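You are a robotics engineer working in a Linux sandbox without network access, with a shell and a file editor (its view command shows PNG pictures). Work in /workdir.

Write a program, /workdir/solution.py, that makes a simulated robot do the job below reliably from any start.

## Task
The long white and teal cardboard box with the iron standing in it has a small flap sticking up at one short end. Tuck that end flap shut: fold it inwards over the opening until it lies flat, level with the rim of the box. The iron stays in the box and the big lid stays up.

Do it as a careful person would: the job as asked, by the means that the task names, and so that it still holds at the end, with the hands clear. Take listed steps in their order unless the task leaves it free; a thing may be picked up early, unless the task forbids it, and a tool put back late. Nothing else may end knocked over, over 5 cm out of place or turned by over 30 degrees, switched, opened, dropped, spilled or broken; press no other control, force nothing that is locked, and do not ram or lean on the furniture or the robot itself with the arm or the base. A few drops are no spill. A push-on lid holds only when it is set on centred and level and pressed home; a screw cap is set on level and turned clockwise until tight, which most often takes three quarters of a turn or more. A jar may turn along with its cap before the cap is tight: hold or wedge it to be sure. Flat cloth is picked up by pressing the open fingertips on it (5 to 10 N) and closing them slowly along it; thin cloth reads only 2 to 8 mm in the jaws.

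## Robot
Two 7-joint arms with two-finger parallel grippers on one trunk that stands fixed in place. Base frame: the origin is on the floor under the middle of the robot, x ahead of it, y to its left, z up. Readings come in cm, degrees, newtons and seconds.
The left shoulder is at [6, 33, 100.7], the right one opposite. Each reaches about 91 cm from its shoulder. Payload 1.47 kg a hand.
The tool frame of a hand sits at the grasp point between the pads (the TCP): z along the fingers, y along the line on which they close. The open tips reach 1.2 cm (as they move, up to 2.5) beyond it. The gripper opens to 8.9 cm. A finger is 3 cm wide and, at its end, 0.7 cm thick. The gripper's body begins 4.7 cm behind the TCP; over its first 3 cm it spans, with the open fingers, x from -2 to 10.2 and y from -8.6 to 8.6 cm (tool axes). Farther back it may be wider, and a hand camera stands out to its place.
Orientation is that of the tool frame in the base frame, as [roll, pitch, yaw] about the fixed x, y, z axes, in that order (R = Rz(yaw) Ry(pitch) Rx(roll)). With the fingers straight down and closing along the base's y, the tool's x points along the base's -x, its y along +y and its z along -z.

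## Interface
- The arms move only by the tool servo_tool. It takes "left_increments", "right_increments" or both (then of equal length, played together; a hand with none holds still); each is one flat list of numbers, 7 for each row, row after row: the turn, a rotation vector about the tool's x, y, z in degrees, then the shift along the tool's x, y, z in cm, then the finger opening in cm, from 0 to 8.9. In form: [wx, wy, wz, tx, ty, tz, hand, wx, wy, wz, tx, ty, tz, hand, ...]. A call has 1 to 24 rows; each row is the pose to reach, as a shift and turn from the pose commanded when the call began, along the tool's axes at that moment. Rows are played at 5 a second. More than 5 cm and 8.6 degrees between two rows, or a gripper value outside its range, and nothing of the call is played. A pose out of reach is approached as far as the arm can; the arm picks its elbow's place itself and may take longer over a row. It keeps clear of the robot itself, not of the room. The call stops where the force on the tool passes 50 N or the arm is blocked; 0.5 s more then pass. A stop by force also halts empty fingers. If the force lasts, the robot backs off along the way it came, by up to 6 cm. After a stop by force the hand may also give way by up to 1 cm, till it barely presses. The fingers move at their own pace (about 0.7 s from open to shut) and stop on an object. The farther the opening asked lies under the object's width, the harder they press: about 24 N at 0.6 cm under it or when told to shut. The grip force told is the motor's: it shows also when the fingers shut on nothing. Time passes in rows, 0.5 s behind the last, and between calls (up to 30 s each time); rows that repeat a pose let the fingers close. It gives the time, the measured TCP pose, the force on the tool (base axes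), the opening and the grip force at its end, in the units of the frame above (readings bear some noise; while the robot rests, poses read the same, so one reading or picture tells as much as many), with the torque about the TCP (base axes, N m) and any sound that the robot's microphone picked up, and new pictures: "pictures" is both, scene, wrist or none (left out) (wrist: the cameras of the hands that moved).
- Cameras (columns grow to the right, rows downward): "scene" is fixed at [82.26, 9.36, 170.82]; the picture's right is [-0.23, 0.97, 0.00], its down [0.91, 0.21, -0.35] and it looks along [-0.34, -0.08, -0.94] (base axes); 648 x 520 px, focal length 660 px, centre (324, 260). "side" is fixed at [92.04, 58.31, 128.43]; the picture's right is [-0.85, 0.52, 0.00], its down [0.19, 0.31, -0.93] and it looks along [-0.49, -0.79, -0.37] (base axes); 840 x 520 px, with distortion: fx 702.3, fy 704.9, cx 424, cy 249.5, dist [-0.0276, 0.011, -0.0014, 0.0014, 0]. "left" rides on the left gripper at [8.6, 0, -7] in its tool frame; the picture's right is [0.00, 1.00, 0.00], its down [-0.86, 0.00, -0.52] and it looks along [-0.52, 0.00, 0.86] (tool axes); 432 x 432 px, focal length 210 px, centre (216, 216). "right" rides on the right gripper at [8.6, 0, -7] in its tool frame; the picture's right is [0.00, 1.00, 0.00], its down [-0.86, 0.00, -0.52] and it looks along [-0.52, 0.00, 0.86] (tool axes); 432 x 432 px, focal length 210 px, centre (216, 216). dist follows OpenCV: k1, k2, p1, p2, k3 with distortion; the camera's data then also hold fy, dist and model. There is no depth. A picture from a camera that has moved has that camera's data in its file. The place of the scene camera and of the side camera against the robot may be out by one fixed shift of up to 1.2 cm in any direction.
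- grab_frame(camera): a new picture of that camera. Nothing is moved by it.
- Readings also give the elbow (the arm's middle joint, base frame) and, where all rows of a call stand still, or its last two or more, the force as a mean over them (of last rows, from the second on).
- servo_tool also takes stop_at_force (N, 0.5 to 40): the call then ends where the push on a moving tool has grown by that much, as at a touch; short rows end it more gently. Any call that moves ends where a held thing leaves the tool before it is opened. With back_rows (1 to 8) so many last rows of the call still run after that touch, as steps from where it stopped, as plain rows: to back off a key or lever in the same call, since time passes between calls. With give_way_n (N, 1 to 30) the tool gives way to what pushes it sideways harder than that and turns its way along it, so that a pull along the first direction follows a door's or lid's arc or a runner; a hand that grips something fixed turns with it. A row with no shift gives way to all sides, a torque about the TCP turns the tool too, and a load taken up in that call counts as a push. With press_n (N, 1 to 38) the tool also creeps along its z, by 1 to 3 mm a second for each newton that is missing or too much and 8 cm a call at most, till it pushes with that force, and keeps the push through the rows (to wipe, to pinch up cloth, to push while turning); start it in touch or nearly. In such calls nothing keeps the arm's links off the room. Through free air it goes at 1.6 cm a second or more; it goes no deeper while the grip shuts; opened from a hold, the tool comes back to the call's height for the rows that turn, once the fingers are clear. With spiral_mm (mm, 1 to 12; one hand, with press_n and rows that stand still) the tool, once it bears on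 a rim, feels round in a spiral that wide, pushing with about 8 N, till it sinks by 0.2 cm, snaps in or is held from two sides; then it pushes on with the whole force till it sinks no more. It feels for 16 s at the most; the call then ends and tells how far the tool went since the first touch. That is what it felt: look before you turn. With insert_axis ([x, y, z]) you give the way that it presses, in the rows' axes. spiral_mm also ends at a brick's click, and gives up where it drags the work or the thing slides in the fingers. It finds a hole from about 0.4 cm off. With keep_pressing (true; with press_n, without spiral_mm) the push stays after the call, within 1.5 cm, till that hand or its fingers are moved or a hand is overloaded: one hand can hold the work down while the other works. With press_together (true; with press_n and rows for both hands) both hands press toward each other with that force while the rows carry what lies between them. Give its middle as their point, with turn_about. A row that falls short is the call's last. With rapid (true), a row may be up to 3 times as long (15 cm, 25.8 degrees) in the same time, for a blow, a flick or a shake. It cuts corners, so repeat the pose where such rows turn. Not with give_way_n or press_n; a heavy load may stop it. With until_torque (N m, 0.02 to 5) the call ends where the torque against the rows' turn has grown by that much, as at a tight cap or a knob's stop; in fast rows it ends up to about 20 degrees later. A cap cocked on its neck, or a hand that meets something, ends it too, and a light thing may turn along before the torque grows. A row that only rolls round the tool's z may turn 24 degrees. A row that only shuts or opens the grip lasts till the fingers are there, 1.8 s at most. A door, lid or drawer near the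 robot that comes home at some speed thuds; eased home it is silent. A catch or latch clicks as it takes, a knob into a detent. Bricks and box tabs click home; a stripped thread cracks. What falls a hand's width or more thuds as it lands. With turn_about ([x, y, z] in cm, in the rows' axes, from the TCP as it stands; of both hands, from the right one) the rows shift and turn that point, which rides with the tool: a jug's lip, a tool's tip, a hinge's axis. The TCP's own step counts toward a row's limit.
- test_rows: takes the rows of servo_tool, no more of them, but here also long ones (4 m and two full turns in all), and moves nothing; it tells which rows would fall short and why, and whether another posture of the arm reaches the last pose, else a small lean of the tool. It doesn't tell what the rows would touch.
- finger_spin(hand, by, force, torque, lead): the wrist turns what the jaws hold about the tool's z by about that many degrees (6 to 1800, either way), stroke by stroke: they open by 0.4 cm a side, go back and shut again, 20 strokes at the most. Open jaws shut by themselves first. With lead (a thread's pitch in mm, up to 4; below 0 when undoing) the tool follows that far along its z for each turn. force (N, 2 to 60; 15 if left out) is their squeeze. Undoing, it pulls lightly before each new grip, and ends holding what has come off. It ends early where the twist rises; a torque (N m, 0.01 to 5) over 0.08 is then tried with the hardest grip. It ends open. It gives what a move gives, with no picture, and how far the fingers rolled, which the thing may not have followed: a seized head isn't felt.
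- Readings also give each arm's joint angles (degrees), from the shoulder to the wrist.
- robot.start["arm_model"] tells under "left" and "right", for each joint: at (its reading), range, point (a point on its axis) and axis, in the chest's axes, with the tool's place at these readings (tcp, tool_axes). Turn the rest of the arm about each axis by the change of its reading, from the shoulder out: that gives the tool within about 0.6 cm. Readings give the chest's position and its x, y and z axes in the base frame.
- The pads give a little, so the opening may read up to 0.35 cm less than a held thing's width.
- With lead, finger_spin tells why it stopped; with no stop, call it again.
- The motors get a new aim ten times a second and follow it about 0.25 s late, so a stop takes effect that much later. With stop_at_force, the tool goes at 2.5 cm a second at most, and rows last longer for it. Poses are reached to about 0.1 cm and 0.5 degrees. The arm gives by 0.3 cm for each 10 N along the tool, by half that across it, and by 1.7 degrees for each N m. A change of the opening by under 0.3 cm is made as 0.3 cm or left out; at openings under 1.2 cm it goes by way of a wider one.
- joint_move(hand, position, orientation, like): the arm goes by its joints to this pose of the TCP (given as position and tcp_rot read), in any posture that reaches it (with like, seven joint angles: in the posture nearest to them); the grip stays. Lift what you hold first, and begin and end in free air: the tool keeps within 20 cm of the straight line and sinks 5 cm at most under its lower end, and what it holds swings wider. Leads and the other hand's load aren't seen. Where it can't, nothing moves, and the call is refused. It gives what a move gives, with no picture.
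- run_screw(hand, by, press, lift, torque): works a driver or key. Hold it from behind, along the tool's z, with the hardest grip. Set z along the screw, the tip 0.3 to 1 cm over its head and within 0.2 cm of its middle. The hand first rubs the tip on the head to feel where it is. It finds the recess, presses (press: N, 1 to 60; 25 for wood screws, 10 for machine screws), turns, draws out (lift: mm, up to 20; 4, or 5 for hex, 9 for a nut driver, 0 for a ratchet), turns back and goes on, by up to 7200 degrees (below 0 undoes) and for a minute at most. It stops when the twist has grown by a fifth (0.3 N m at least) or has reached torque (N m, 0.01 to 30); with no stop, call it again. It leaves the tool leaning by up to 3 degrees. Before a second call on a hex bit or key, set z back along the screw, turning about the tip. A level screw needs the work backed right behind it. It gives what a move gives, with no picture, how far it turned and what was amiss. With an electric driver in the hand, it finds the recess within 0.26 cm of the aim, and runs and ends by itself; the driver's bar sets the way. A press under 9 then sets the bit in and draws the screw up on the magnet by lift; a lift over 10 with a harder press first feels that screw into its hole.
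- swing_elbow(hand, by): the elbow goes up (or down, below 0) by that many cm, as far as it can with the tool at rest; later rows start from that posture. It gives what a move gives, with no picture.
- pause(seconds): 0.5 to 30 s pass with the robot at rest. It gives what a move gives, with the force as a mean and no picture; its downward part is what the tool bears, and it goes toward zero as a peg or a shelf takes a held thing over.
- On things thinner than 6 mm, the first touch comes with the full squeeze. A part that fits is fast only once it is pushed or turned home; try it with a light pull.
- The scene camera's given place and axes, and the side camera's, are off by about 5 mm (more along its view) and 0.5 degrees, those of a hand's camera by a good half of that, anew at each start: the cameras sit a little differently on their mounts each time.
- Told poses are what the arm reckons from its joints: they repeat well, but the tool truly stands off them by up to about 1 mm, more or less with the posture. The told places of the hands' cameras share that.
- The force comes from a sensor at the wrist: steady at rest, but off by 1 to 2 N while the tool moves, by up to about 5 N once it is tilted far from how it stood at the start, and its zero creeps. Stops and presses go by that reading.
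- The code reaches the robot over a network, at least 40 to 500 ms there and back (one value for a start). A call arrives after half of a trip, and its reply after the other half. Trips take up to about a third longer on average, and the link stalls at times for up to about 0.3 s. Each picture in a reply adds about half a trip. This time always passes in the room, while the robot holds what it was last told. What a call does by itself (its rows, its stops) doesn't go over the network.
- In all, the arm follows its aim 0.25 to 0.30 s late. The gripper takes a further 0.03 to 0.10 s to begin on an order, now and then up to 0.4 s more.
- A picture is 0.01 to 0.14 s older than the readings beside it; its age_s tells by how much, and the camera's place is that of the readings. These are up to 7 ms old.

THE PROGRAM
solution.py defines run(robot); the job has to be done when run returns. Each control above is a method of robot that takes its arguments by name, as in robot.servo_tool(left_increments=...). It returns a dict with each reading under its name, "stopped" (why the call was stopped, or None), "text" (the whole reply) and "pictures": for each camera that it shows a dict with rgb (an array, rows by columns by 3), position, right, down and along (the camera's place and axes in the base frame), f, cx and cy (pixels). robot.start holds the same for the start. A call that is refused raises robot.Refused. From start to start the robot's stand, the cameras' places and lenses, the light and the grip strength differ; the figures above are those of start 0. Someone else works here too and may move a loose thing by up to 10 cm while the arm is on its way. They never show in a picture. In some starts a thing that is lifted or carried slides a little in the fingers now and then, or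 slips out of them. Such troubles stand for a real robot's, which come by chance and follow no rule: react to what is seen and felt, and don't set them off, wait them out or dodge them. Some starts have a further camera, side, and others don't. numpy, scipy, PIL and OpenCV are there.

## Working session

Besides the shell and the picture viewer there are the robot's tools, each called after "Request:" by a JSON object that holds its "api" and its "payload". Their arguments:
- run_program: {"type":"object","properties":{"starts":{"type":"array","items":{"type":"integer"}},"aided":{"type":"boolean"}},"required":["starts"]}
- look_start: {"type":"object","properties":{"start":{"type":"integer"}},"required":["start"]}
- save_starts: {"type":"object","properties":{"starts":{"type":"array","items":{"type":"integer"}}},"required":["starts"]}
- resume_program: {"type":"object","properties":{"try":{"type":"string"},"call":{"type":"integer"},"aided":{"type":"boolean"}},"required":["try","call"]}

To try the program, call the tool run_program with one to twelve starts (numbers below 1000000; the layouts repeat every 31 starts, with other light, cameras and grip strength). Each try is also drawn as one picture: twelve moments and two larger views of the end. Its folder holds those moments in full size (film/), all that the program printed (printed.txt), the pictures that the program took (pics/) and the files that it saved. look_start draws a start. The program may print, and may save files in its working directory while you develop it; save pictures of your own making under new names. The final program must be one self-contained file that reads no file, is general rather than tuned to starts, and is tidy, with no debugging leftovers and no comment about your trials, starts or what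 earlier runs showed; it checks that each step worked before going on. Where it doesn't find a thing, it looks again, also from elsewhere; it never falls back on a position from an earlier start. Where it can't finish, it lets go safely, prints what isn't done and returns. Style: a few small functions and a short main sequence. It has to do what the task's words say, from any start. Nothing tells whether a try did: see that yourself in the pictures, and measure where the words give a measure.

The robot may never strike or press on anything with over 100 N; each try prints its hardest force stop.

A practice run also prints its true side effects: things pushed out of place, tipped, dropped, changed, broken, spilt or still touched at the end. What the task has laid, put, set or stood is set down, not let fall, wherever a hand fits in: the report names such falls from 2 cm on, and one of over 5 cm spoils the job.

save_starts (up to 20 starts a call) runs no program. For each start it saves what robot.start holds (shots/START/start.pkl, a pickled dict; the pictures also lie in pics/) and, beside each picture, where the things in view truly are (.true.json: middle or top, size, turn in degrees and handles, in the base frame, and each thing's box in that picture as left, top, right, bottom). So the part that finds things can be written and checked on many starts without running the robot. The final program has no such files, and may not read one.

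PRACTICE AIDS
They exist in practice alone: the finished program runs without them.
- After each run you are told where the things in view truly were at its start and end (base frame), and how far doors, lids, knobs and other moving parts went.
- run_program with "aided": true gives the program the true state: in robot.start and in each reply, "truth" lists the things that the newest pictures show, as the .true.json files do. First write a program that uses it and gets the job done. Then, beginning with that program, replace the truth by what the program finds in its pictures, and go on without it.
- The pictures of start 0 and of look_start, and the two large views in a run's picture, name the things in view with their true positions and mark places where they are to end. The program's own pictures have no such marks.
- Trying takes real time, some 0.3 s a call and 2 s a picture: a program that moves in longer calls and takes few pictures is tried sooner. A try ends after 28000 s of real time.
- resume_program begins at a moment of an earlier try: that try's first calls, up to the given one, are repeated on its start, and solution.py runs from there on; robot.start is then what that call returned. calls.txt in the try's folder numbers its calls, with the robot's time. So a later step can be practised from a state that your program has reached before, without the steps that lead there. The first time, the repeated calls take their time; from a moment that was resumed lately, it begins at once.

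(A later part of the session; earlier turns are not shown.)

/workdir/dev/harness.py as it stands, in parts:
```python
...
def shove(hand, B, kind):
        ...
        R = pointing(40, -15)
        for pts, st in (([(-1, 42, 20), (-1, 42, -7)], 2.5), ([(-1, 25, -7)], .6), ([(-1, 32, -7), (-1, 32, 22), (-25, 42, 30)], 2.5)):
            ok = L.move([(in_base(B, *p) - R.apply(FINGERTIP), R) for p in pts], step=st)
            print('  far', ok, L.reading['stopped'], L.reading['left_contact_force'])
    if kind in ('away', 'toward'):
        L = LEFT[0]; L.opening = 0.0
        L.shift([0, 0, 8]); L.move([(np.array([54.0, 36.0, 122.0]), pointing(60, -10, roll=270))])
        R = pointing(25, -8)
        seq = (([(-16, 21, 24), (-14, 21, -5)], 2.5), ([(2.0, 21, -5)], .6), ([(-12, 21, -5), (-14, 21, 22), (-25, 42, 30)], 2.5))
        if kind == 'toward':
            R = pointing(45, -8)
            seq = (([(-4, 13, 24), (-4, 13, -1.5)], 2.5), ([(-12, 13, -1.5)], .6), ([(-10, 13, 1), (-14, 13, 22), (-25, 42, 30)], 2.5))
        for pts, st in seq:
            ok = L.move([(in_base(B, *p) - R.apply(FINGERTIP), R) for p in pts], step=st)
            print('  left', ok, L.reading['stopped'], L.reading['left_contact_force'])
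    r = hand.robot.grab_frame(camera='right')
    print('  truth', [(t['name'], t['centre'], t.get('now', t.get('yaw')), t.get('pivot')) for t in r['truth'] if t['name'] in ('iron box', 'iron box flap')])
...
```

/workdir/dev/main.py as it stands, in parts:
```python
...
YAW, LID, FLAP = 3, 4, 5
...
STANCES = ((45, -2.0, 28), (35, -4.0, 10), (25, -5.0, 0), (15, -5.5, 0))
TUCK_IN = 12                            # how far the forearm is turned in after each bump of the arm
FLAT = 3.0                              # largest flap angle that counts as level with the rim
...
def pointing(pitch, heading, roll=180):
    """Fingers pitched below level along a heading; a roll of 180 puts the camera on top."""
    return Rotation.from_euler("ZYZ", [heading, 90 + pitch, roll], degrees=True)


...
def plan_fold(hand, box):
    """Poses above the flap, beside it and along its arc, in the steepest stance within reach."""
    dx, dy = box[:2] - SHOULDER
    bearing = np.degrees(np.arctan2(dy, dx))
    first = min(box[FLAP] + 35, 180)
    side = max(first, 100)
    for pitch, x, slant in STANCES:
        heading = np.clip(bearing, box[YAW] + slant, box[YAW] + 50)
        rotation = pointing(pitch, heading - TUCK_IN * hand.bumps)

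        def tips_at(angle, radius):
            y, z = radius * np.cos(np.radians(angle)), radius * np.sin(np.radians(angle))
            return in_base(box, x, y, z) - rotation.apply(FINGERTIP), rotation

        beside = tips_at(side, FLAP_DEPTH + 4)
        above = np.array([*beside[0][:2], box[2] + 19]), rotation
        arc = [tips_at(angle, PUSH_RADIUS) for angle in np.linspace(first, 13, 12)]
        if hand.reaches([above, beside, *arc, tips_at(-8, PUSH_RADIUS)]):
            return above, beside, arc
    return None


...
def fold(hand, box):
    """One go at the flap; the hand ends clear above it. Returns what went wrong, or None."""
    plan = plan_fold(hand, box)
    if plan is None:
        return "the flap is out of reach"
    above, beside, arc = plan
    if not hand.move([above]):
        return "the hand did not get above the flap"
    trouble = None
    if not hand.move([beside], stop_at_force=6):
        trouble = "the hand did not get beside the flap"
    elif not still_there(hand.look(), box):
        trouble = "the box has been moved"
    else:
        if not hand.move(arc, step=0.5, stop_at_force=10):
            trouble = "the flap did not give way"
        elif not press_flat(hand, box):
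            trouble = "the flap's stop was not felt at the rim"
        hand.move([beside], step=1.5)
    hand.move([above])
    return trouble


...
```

View /workdir/dev/m.png

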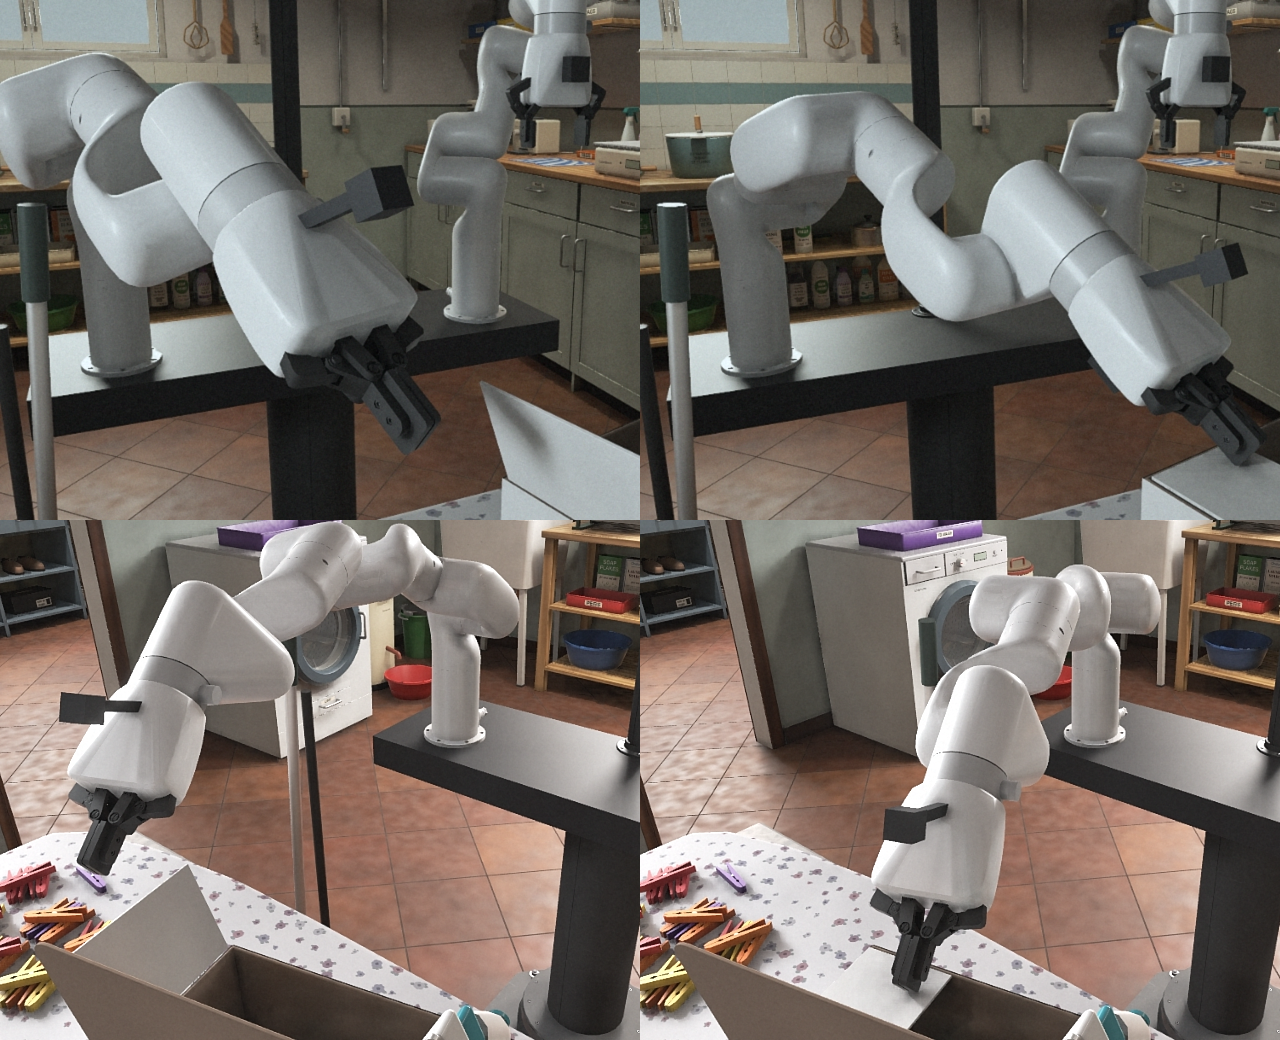

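Request:
{"api": "run_program", "payload": {"starts": [6,7,8], "aided": true}}

```text
start 6: the program ran to its end; ended at 141 s after 83 calls; force stops 0; side effects: iron box was pushed out of place; picture: runs/016_start6/film.png
truly, at the start (base frame, cm): iron box flap middle [80.0, -3.0, 94.5], turned to 110.0 degrees (shut 0.0, open 150.0)
truly, at the end (base frame, cm): iron box flap middle [94.0, 5.1, 90.4], turned to -0.0 degrees (shut 0.0, open 150.0); ironing board middle [79.5, -8.6, 74.3], turned -90.0 degrees; iron box lid middle [100.4, 18.7, 97.7], turned to 100.1 degrees (shut 0.0, open 110.0); iron box middle [91.5, 16.8, 83.3], turned -78.0 degrees; clothes peg jaw middle [80.4, -27.4, 77.1], turned to -0.0 degrees (shut 0.0, open 18.0); clothes peg jaw middle [81.8, -28.9, 78.1], turned to -0.0 degrees (shut 0.0, open 18.0); clothes peg middle [80.7, -28.2, 77.1], turned 35.0 degrees; tablet tub lid middle [106.5, -29.8, 94.2], turned -90.0 degrees; clothes peg middle [81.4, -29.7, 78.1], turned -13.0 degrees; clothes peg jaw middle [88.7, -26.9, 77.1], turned to -0.0 degrees (shut 0.0, open 18.0); clothes peg middle [81.2, -28.9, 77.1], turned -145.0 degrees; clothes peg jaw middle [81.6, -29.8, 77.1], turned to -0.0 degrees (shut 0.0, open 18.0); clothes peg jaw middle [89.9, -28.7, 78.1], turned to -0.0 degrees (shut 0.0, open 18.0); clothes peg middle [88.9, -27.8, 77.1], turned 27.0 degrees; clothes peg middle [89.3, -29.4, 78.1], turned -29.0 degrees; clothes peg jaw middle [82.5, -30.3, 77.1], turned to -0.0 degrees (shut 0.0, open 18.0)
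truly, parts that move: iron box flap turns from 0 (shut) to 150 (open) degrees: 110 at the start, -0 to 110 on the way, -0 at the end; iron box lid turns from 0 (shut) to 110 (open) degrees: 100 at the start, 100 to 100.1 on the way, 100.1 at the end; iron dial turns from 0 (shut) to 180 (open) degrees: 180 at the start, 180 to 180 on the way, 180 at the end; clothes peg jaw turns from 0 (shut) to 18 (open) degrees: -0 at the start, -0 to -0 on the way, -0 at the end; clothes peg jaw turns from 0 (shut) to 18 (open) degrees: -0 at the start, -0 to -0 on the way, -0 at the end; wide desk drawer slides from 0 (shut) to 400 (open) mm: 0 at the start, 0 to 0 on the way, 0 at the end; top desk drawer slides from 0 (shut) to 400 (open) mm: 0 at the start, 0 to 0 on the way, 0 at the end; clothes peg jaw turns from 0 (shut) to 18 (open) degrees: -0 at the start, -0 to -0 on the way, -0 at the end
The flap stands at 111 degrees, its hinge at [79.6 -1.  90.1].
  left True None [0.1, -0.3, -0.3]
  left True None [-4.2, -2.5, 0.7]
  left True None [0.3, -0.6, -0.4]
  truth [('iron box flap', [95.3, -0.8, 94.5], 110.0, [95.0, 0.7, 90.3])]
  pitch 45.0 box [ 79.6  -1.   90.1   0.3 101.8 111. ]
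  move 0 True  [ 77.  -12.2 100.2] elbow [23.99, -29.5, 124.07]
Looking again: the box has been moved.
Looking again: the box was not where it had been seen.
The flap stands at 113 degrees, its hinge at [94.5  1.  90.2].
  pitch 25.0 box [ 94.5   1.   90.2  12.4 101.  113. ]
  move 1 True  [ 90.5 -11.4  99.6] elbow [33.21, -27.99, 111.61]
  move 2 False stopped in row 15 (right hand): the arm was blocked (forearm on something outside); the co [89.5 -6.9 98.2] elbow [32.9, -25.0, 110.6]
Looking again: the flap did not give way.
The flap stands at 113 degrees, its hinge at [94.5  0.9 90.1].
  pitch 25.0 box [ 94.5   0.9  90.1  12.5 102.  112.6]
  move 3 True  [ 90.4 -11.1  99.4] elbow [32.0, -23.2, 111.4]
  move 4 True  [86.6  5.7 93.9] elbow [30.71, -16.51, 102.8]
  move 5 False stopped in row 24 (right hand): the force on the tool changed by as much as was asked; the [86.7  5.8 92.9] elbow [30.9, -16.81, 102.0]
press ended +0.37 cm from the rim
Done: the flap lies at -0 degrees, the lid stands at 101.

start 7: the program ran to its end; ended at 119 s after 90 calls; force stops 0; side effects: iron box was pushed out of place; picture: runs/016_start7/film.png
truly, at the start (base frame, cm): iron box flap middle [85.0, -8.0, 94.5], turned to 110.0 degrees (shut 0.0, open 150.0)
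truly, at the end (base frame, cm): iron box flap middle [100.7, -5.8, 94.5], turned to 110.0 degrees (shut 0.0, open 150.0); ironing board middle [84.4, -13.6, 74.3], turned -90.0 degrees; iron box lid middle [105.4, 13.8, 97.7], turned to 100.0 degrees (shut 0.0, open 110.0); tablet tub lid middle [111.5, -34.8, 94.2], turned -90.0 degrees; clothes peg jaw middle [85.4, -32.4, 77.1], turned to -0.0 degrees (shut 0.0, open 18.0); iron box middle [96.6, 11.7, 83.3], turned -77.0 degrees; clothes peg jaw middle [86.8, -34.0, 78.1], turned to -0.0 degrees (shut 0.0, open 18.0); clothes peg middle [85.7, -33.2, 77.1], turned 35.0 degrees; clothes peg middle [86.4, -34.8, 78.1], turned -13.0 degrees; clothes peg jaw middle [93.7, -31.9, 77.1], turned to -0.0 degrees (shut 0.0, open 18.0); clothes peg middle [86.2, -33.9, 77.1], turned -145.0 degrees; clothes peg jaw middle [94.9, -33.8, 78.1], turned to -0.0 degrees (shut 0.0, open 18.0); clothes peg middle [93.9, -32.8, 77.1], turned 27.0 degrees; clothes peg jaw middle [86.5, -34.8, 77.1], turned to -0.0 degrees (shut 0.0, open 18.0); clothes peg middle [94.3, -34.4, 78.1], turned -29.0 degrees; clothes peg jaw middle [87.5, -35.3, 77.1], turned to -0.0 degrees (shut 0.0, open 18.0)
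truly, parts that move: iron box flap turns from 0 (shut) to 150 (open) degrees: 110 at the start, 110 to 110 on the way, 110 at the end; iron dial turns from 0 (shut) to 180 (open) degrees: 180 at the start, 180 to 180 on the way, 180 at the end; iron box lid turns from 0 (shut) to 110 (open) degrees: 100 at the start, 100 to 100 on the way, 100 at the end; wide desk drawer slides from 0 (shut) to 400 (open) mm: 0 at the start, 0 to 0 on the way, 0 at the end; top desk drawer slides from 0 (shut) to 400 (open) mm: 0 at the start, 0 to 0 on the way, 0 at the end; clothes peg jaw turns from 0 (shut) to 18 (open) degrees: -0 at the start, -0 to -0 on the way, -0 at the end; clothes peg jaw turns from 0 (shut) to 18 (open) degrees: -0 at the start, -0 to -0 on the way, -0 at the end; clothes peg jaw turns from 0 (shut) to 18 (open) degrees: -0 at the start, -0 to -0 on the way, -0 at the end
  left True None [-0.3, -0.7, 1.0]
  left True None [-5.7, -2.1, 2.7]
  left True None [-0.1, -0.5, 1.0]
  truth [('iron box flap', [100.7, -5.8, 94.5], 110.0, [100.3, -4.3, 90.3])]
The flap stands at 114 degrees, its hinge at [100.2  -3.9  90. ].
Looking again: the flap is out of reach.
The flap stands at 114 degrees, its hinge at [100.1  -3.9  90.1].
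Looking again: the flap is out of reach.
The flap stands at 113 degrees, its hinge at [100.2  -3.9  90.1].
Looking again: the flap is out of reach.
The flap stands at 113 degrees, its hinge at [100.2  -4.   90. ].
Looking again: the flap is out of reach.
The flap stands at 114 degrees, its hinge at [100.2  -3.9  90.1].
Looking again: the flap is out of reach.
The flap stands at 112 degrees, its hinge at [100.3  -4.1  89.9].
Looking again: the flap is out of reach.
The flap stands at 113 degrees, its hinge at [100.2  -3.9  90. ].
Looking again: the flap is out of reach.
The flap is not tucked shut: the flap is out of reach.

start 8: the program ran to its end; ended at 114 s after 90 calls; force stops 0; side effects: iron box was pushed out of place; picture: runs/016_start8/film.png
truly, at the start (base frame, cm): iron box flap middle [85.0, -3.0, 94.5], turned to 110.0 degrees (shut 0.0, open 150.0)
truly, at the end (base frame, cm): iron box flap middle [100.8, -0.6, 94.5], turned to 110.0 degrees (shut 0.0, open 150.0); iron box lid middle [105.4, 19.0, 97.7], turned to 100.0 degrees (shut 0.0, open 110.0); ironing board middle [84.4, -8.6, 74.3], turned -90.0 degrees; iron box middle [96.6, 16.9, 83.3], turned -76.0 degrees; tablet tub lid middle [111.5, -29.8, 94.2], turned -90.0 degrees; clothes peg jaw middle [85.4, -27.4, 77.1], turned to -0.0 degrees (shut 0.0, open 18.0); clothes peg jaw middle [86.8, -29.0, 78.1], turned to -0.0 degrees (shut 0.0, open 18.0); clothes peg middle [85.7, -28.2, 77.1], turned 35.0 degrees; clothes peg middle [86.4, -29.8, 78.1], turned -13.0 degrees; clothes peg jaw middle [93.7, -26.9, 77.1], turned to -0.0 degrees (shut 0.0, open 18.0); clothes peg middle [86.2, -28.9, 77.1], turned -145.0 degrees; clothes peg jaw middle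 [94.9, -28.8, 78.1], turned to -0.0 degrees (shut 0.0, open 18.0); clothes peg middle [93.9, -27.8, 77.1], turned 27.0 degrees; clothes peg jaw middle [86.5, -29.8, 77.1], turned to -0.0 degrees (shut 0.0, open 18.0); clothes peg middle [94.3, -29.4, 78.1], turned -29.0 degrees; iron dial middle [94.2, 26.1, 86.7], turned to 180.0 degrees (shut 0.0, open 180.0)
truly, parts that move: iron box flap turns from 0 (shut) to 150 (open) degrees: 110 at the start, 110 to 110 on the way, 110 at the end; iron dial turns from 0 (shut) to 180 (open) degrees: 180 at the start, 180 to 180 on the way, 180 at the end; iron box lid turns from 0 (shut) to 110 (open) degrees: 100 at the start, 100 to 100 on the way, 100 at the end; wide desk drawer slides from 0 (shut) to 400 (open) mm: 0 at the start, 0 to 0 on the way, 0 at the end; top desk drawer slides from 0 (shut) to 400 (open) mm: 0 at the start, 0 to 0 on the way, 0 at the end; clothes peg jaw turns from 0 (shut) to 18 (open) degrees: -0 at the start, -0 to -0 on the way, -0 at the end; clothes peg jaw turns from 0 (shut) to 18 (open) degrees: -0 at the start, -0 to -0 on the way, -0 at the end; clothes peg jaw turns from 0 (shut) to 18 (open) degrees: -0 at the start, -0 to -0 on the way, -0 at the end
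  left True None [-0.2, 0.9, 0.0]
  left True None [-4.7, -0.7, -0.4]
  left True None [-0.5, 0.5, 0.0]
  truth [('iron box flap', [100.8, -0.6, 94.5], 110.0, [100.4, 1.0, 90.3])]
The flap stands at 113 degrees, its hinge at [100.7   1.5  90.2].
Looking again: the flap is out of reach.
The flap stands at 113 degrees, its hinge at [100.7   1.5  90.2].
Looking again: the flap is out of reach.
The flap stands at 113 degrees, its hinge at [100.7   1.5  90.3].
Looking again: the flap is out of reach.
The flap stands at 113 degrees, its hinge at [100.6   1.5  90.2].
Looking again: the flap is out of reach.
The flap stands at 113 degrees, its hinge at [100.7   1.5  90.2].
Looking again: the flap is out of reach.
The flap stands at 114 degrees, its hinge at [100.5   1.5  90.2].
Looking again: the flap is out of reach.
The flap stands at 111 degrees, its hinge at [100.6   1.5  90.1].
Looking again: the flap is out of reach.
The flap is not tucked shut: the flap is out of reach.
```

```bash
cd /workdir && python3 - <<'EOF'
s=open('dev/main.py').read()
s=s.replace("""        heading = np.clip(bearing, box[YAW] + slant, box[YAW] + 50)
        rotation = pointing(pitch, heading - TUCK_IN * hand.bumps)
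""","""        heading = max(bearing - TUCK_IN, box[YAW] + slant)
        rotation = pointing(pitch, heading - TUCK_IN * hand.bumps)
""")
s=s.replace("# how far the forearm is turned in after each bump of the arm","# turn that draws the forearm in front of the trunk; again after a bump")
open('dev/main.py','w').write(s)
h=open('dev/harness.py').read()
h=h.replace("([(2.0, 21, -5)], .6)","([(-1.6, 21, -5)], .6)")
open('dev/harness.py','w').write(h)
EOF
cat dev/main.py dev/harness.py > solution.py && echo "CASES={(80,-1):('away','mid'),(85,-6):('away','pre'),(85,-1):('away','pre')}" >> solution.py
```

```text
(no output)
```

Request:
{"api": "run_program", "payload": {"starts": [6,7,8], "aided": true}}

```text
start 6: the program ran to its end; ended at 115 s after 63 calls; force stops 0; side effects: iron box was pushed out of place; picture: runs/017_start6/film.png
truly, at the start (base frame, cm): iron box flap middle [80.0, -3.0, 94.5], turned to 110.0 degrees (shut 0.0, open 150.0)
truly, at the end (base frame, cm): iron box flap middle [89.0, 4.1, 90.4], turned to -0.0 degrees (shut 0.0, open 150.0); ironing board middle [79.5, -8.6, 74.3], turned -90.0 degrees; iron box lid middle [96.4, 17.1, 97.7], turned to 100.1 degrees (shut 0.0, open 110.0); iron box middle [87.5, 15.9, 83.3], turned -82.0 degrees; clothes peg jaw middle [80.4, -27.4, 77.1], turned to -0.0 degrees (shut 0.0, open 18.0); clothes peg jaw middle [81.8, -28.9, 78.1], turned to -0.0 degrees (shut 0.0, open 18.0); clothes peg middle [80.7, -28.2, 77.1], turned 35.0 degrees; clothes peg middle [81.4, -29.7, 78.1], turned -13.0 degrees; clothes peg middle [81.2, -28.9, 77.1], turned -145.0 degrees; clothes peg jaw middle [81.6, -29.8, 77.1], turned to -0.0 degrees (shut 0.0, open 18.0); iron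 dial middle [86.0, 25.2, 86.7], turned to 180.0 degrees (shut 0.0, open 180.0); clothes peg jaw middle [82.5, -30.3, 77.1], turned to -0.0 degrees (shut 0.0, open 18.0); clothes peg jaw middle [88.7, -26.9, 77.1], turned to -0.0 degrees (shut 0.0, open 18.0); clothes peg middle [82.8, -31.1, 77.1], turned 34.0 degrees; clothes peg middle [88.9, -27.8, 77.1], turned 27.0 degrees; clothes peg jaw middle [89.9, -28.7, 78.1], turned to -0.0 degrees (shut 0.0, open 18.0)
truly, parts that move: iron box flap turns from 0 (shut) to 150 (open) degrees: 110 at the start, -0 to 110 on the way, -0 at the end; iron box lid turns from 0 (shut) to 110 (open) degrees: 100 at the start, 100 to 100.1 on the way, 100.1 at the end; iron dial turns from 0 (shut) to 180 (open) degrees: 180 at the start, 180 to 180 on the way, 180 at the end; clothes peg jaw turns from 0 (shut) to 18 (open) degrees: -0 at the start, -0 to -0 on the way, -0 at the end; clothes peg jaw turns from 0 (shut) to 18 (open) degrees: -0 at the start, -0 to -0 on the way, -0 at the end; wide desk drawer slides from 0 (shut) to 400 (open) mm: 0 at the start, 0 to 0 on the way, 0 at the end; top desk drawer slides from 0 (shut) to 400 (open) mm: 0 at the start, 0 to 0 on the way, 0 at the end; clothes peg jaw turns from 0 (shut) to 18 (open) degrees: -0 at the start, -0 to -0 on the way, -0 at the end
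The flap stands at 111 degrees, its hinge at [79.6 -1.  90.1].
  left True None [-0.1, -0.3, -0.6]
  left True None [-5.0, -2.2, 0.7]
  left True None [0.0, -0.6, -0.4]
  truth [('iron box flap', [89.9, -2.0, 94.5], 110.0, [89.6, -0.4, 90.3]), ('iron box', [87.5, 15.9, 83.3], -82.0, None)]
  pitch 45.0 box [ 79.6  -1.   90.1   0.3 101.5 111. ]
  move 0 True  [ 77.  -12.1 100.2] elbow [24.0, -29.49, 124.08]
Looking again: the box has been moved.
Looking again: the box was not where it had been seen.
The flap stands at 112 degrees, its hinge at [89.3 -0.2 90.1].
  pitch 35.0 box [ 89.3  -0.2  90.1   8.1 101.2 112.4]
  move 1 True  [ 85.8 -11.8  99.8] elbow [29.59, -26.89, 117.79]
  move 2 True  [83.4  5.1 94.3] elbow [29.31, -17.38, 110.8]
  move 3 False stopped in row 24 (right hand): the force on the tool changed by as much as was asked; the [83.4  5.2 93.1] elbow [29.4, -17.3, 110.19]
press ended +0.34 cm from the rim
Done: the flap lies at 0 degrees, the lid stands at 100.

start 7: the program ran to its end; ended at 98 s after 46 calls; force stops 0; side effects: iron box was pushed out of place; picture: runs/017_start7/film.png
truly, at the start (base frame, cm): iron box flap middle [85.0, -8.0, 94.5], turned to 110.0 degrees (shut 0.0, open 150.0)
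truly, at the end (base frame, cm): iron box flap middle [94.2, -1.0, 90.4], turned to -0.0 degrees (shut 0.0, open 150.0); iron box lid middle [101.4, 12.1, 97.7], turned to 100.1 degrees (shut 0.0, open 110.0); ironing board middle [84.4, -13.6, 74.3], turned -90.0 degrees; iron box middle [92.4, 10.7, 83.3], turned -82.0 degrees; clothes peg jaw middle [85.4, -32.4, 77.1], turned to -0.0 degrees (shut 0.0, open 18.0); clothes peg jaw middle [86.8, -34.0, 78.1], turned to -0.0 degrees (shut 0.0, open 18.0); clothes peg middle [85.7, -33.2, 77.1], turned 35.0 degrees; clothes peg middle [86.4, -34.8, 78.1], turned -13.0 degrees; clothes peg middle [86.2, -33.9, 77.1], turned -145.0 degrees; clothes peg jaw middle [86.5, -34.8, 77.1], turned to -0.0 degrees (shut 0.0, open 18.0); iron dial middle [90.9, 20.0, 86.7], turned to 180.0 degrees (shut 0.0, open 180.0); clothes peg jaw middle [93.7, -31.9, 77.1], turned to -0.0 degrees (shut 0.0, open 18.0); clothes peg jaw middle [87.5, -35.3, 77.1], turned to -0.0 degrees (shut 0.0, open 18.0); clothes peg middle [87.8, -36.2, 77.1], turned 34.0 degrees; clothes peg middle [93.9, -32.8, 77.1], turned 27.0 degrees; clothes peg jaw middle [94.9, -33.8, 78.1], turned to -0.0 degrees (shut 0.0, open 18.0)
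truly, parts that move: iron box flap turns from 0 (shut) to 150 (open) degrees: 110 at the start, -0 to 110 on the way, -0 at the end; iron dial turns from 0 (shut) to 180 (open) degrees: 180 at the start, 180 to 180 on the way, 180 at the end; iron box lid turns from 0 (shut) to 110 (open) degrees: 100 at the start, 100 to 100.1 on the way, 100.1 at the end; wide desk drawer slides from 0 (shut) to 400 (open) mm: 0 at the start, 0 to 0 on the way, 0 at the end; clothes peg jaw turns from 0 (shut) to 18 (open) degrees: -0 at the start, -0 to -0 on the way, -0 at the end; clothes peg jaw turns from 0 (shut) to 18 (open) degrees: -0 at the start, -0 to -0 on the way, -0 at the end; clothes peg jaw turns from 0 (shut) to 18 (open) degrees: -0 at the start, -0 to -0 on the way, -0 at the end; clothes peg jaw turns from 0 (shut) to 18 (open) degrees: -0 at the start, -0 to -0 on the way, -0 at the end
  left True None [-0.1, -0.8, 0.9]
  left True None [-6.1, -1.7, 1.8]
  left True None [-0.2, -0.5, 0.8]
  truth [('iron box flap', [95.1, -7.1, 94.5], 110.0, [94.8, -5.5, 90.3])]
The flap stands at 113 degrees, its hinge at [94.8 -5.1 90.1].
  pitch 35.0 box [ 94.8  -5.1  90.1   8.7 100.2 113.4]
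  move 0 True  [ 91.5 -17.1  99.6] elbow [33.6, -30.31, 111.59]
  move 1 True  [88.8  0.2 94.2] elbow [33.38, -21.8, 104.2]
  move 2 False stopped in row 4 (right hand): the force on the tool changed by as much as was asked; the  [88.8  0.2 93. ] elbow [33.41, -21.79, 103.9]
press ended +0.25 cm from the rim
Done: the flap lies at 0 degrees, the lid stands at 100.

start 8: the program ran to its end; ended at 99 s after 47 calls; force stops 0; side effects: iron box was pushed out of place; picture: runs/017_start8/film.png
truly, at the start (base frame, cm): iron box flap middle [85.0, -3.0, 94.5], turned to 110.0 degrees (shut 0.0, open 150.0)
truly, at the end (base frame, cm): iron box flap middle [94.2, 4.0, 90.4], turned to -0.0 degrees (shut 0.0, open 150.0); iron box lid middle [101.4, 17.2, 97.7], turned to 100.1 degrees (shut 0.0, open 110.0); ironing board middle [84.4, -8.6, 74.3], turned -90.0 degrees; iron box middle [92.4, 15.8, 83.3], turned -82.0 degrees; clothes peg jaw middle [85.4, -27.4, 77.1], turned to -0.0 degrees (shut 0.0, open 18.0); clothes peg jaw middle [86.8, -29.0, 78.1], turned to -0.0 degrees (shut 0.0, open 18.0); clothes peg middle [85.7, -28.2, 77.1], turned 35.0 degrees; clothes peg middle [86.4, -29.8, 78.1], turned -13.0 degrees; clothes peg middle [86.2, -28.9, 77.1], turned -145.0 degrees; iron dial middle [90.9, 25.1, 86.7], turned to 180.0 degrees (shut 0.0, open 180.0); clothes peg jaw middle [86.5, -29.8, 77.1], turned to -0.0 degrees (shut 0.0, open 18.0); clothes peg jaw middle [93.7, -26.9, 77.1], turned to -0.0 degrees (shut 0.0, open 18.0); clothes peg jaw middle [87.5, -30.3, 77.1], turned to -0.0 degrees (shut 0.0, open 18.0); clothes peg middle [93.9, -27.8, 77.1], turned 27.0 degrees; clothes peg middle [87.8, -31.2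, 77.1], turned 34.0 degrees; clothes peg jaw middle [94.9, -28.8, 78.1], turned to -0.0 degrees (shut 0.0, open 18.0)
truly, parts that move: iron box flap turns from 0 (shut) to 150 (open) degrees: 110 at the start, -0 to 110 on the way, -0 at the end; iron dial turns from 0 (shut) to 180 (open) degrees: 180 at the start, 180 to 180 on the way, 180 at the end; iron box lid turns from 0 (shut) to 110 (open) degrees: 100 at the start, 100 to 100.1 on the way, 100.1 at the end; wide desk drawer slides from 0 (shut) to 400 (open) mm: 0 at the start, 0 to 0 on the way, 0 at the end; clothes peg jaw turns from 0 (shut) to 18 (open) degrees: -0 at the start, -0 to -0 on the way, -0 at the end; clothes peg jaw turns from 0 (shut) to 18 (open) degrees: -0 at the start, -0 to -0 on the way, -0 at the end; clothes peg jaw turns from 0 (shut) to 18 (open) degrees: -0 at the start, -0 to -0 on the way, -0 at the end; clothes peg jaw turns from 0 (shut) to 18 (open) degrees: -0 at the start, -0 to -0 on the way, -0 at the end
  left True None [-0.2, 0.4, -0.4]
  left True None [-5.2, -1.4, 1.0]
  left True None [-0.3, 0.6, -0.2]
  truth [('iron box flap', [95.1, -2.0, 94.5], 110.0, [94.9, -0.4, 90.3])]
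The flap stands at 113 degrees, its hinge at [95.1  0.1 90.2].
  pitch 15.0 box [9.510e+01 1.000e-01 9.020e+01 8.400e+00 1.005e+02 1.134e+02]
  move 0 True  [ 89.3 -12.   99.2] elbow [31.61, -21.91, 111.0]
  move 1 True  [86.8  5.3 93.8] elbow [29.91, -15.3, 100.19]
  move 2 False stopped in row 24 (right hand): the force on the tool changed by as much as was asked; the [86.7  5.3 92.6] elbow [30.01, -15.5, 99.5]
press ended +0.29 cm from the rim
Done: the flap lies at 0 degrees, the lid stands at 100.
```

```bash
cd /workdir && sed -i 's/hand.move(arc, step=0.5, stop_at_force=10)/hand.move(arc, step=0.5, stop_at_force=8)/' dev/main.py && cp dev/main.py solution.py && python3 -m pyflakes solution.py 2>/dev/null; python3 -c "import ast;ast.parse(open('/workdir/solution.py').read())" && sed -n 12,36p solution.py && sed -n 245,270p solution.py && wc -l solution.py && grep -n "truth\|open(" solution.py
```

```text
# Lengths are in cm, angles in degrees. The box's frame has its origin at the middle of the
# flap's hinge, x across the box towards the lid, y along it towards the iron and z up.
# A box's state is [x, y, z, yaw, lid angle, flap angle]; lid and flap are shut at 0.
YAW, LID, FLAP = 3, 4, 5
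LENGTH, HALF_WIDTH, RIM = 32.8, 7.5, -0.2
LID_HINGE, LID_DEPTH, LID_CORNER, LID_UP = 7.7, 15.0, 2.2, 100.0
FLAP_HALF_WIDTH, FLAP_DEPTH, FLAP_WIDEST = 6.8, 9.0, 150
PARTS = ("body", "lid", "flap")

SHOULDER = np.array([6.0, -33.0])
WORKSPACE = np.array([80.0, 0.0, 90.0, 0.0]), (24, 36, 15, 40)  # middle and span of x, y, z, yaw
NEARBY = (12, 12, 3, 24)                # spans searched round a box that has been seen
LOOKOUTS = ((60, -3, 122, 15), (60, 10, 128, 35), (60, -18, 126, 0), (52, -6, 118, 15))  # x, y, z, heading
FINGERTIP = np.array([-1.5, 0.0, 2.5])  # lower edge of the shut tips in the tool frame
PUSH_RADIUS = 6.5                       # from the hinge to where the tips bear on the flap
# By growing reach: the tool's pitch, the tips' place along the hinge and the least slant to the flap.
# The lower the wrist, the less it may swing out to the side.
STANCES = ((45, -2.0, 28), (35, -4.0, 10), (25, -5.0, 0), (15, -5.5, 0))
TUCK_IN = 12                            # turn that draws the forearm in front of the trunk; again after a bump
FLAT = 3.0                              # largest flap angle that counts as level with the rim
MIN_FIT = 0.4                           # least support in a picture for the box to count as seen
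ROUNDS = 7


# ---------------------------------------------------------------- seeing

def plan_fold(hand, box):
    """Poses above the flap, beside it and along its arc, in the steepest stance within reach."""
    dx, dy = box[:2] - SHOULDER
    bearing = np.degrees(np.arctan2(dy, dx))
    first = min(box[FLAP] + 35, 180)
    side = max(first, 100)
    for pitch, x, slant in STANCES:
        heading = max(bearing - TUCK_IN, box[YAW] + slant)
        rotation = pointing(pitch, heading - TUCK_IN * hand.bumps)

        def tips_at(angle, radius):
            y, z = radius * np.cos(np.radians(angle)), radius * np.sin(np.radians(angle))
            return in_base(box, x, y, z) - rotation.apply(FINGERTIP), rotation

        beside = tips_at(side, FLAP_DEPTH + 4)
        above = np.array([*beside[0][:2], box[2] + 19]), rotation
        arc = [tips_at(angle, PUSH_RADIUS) for angle in np.linspace(first, 13, 12)]
        if hand.reaches([above, beside, *arc, tips_at(-8, PUSH_RADIUS)]):
            return above, beside, arc
    return None


def press_flat(hand, box):
    """Ease the flap down to its stop; True if that is felt at the level of the rim."""
    hand.shift([0, 0, -2.8], step=0.06, stop_at_force=3)
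329 solution.py
```

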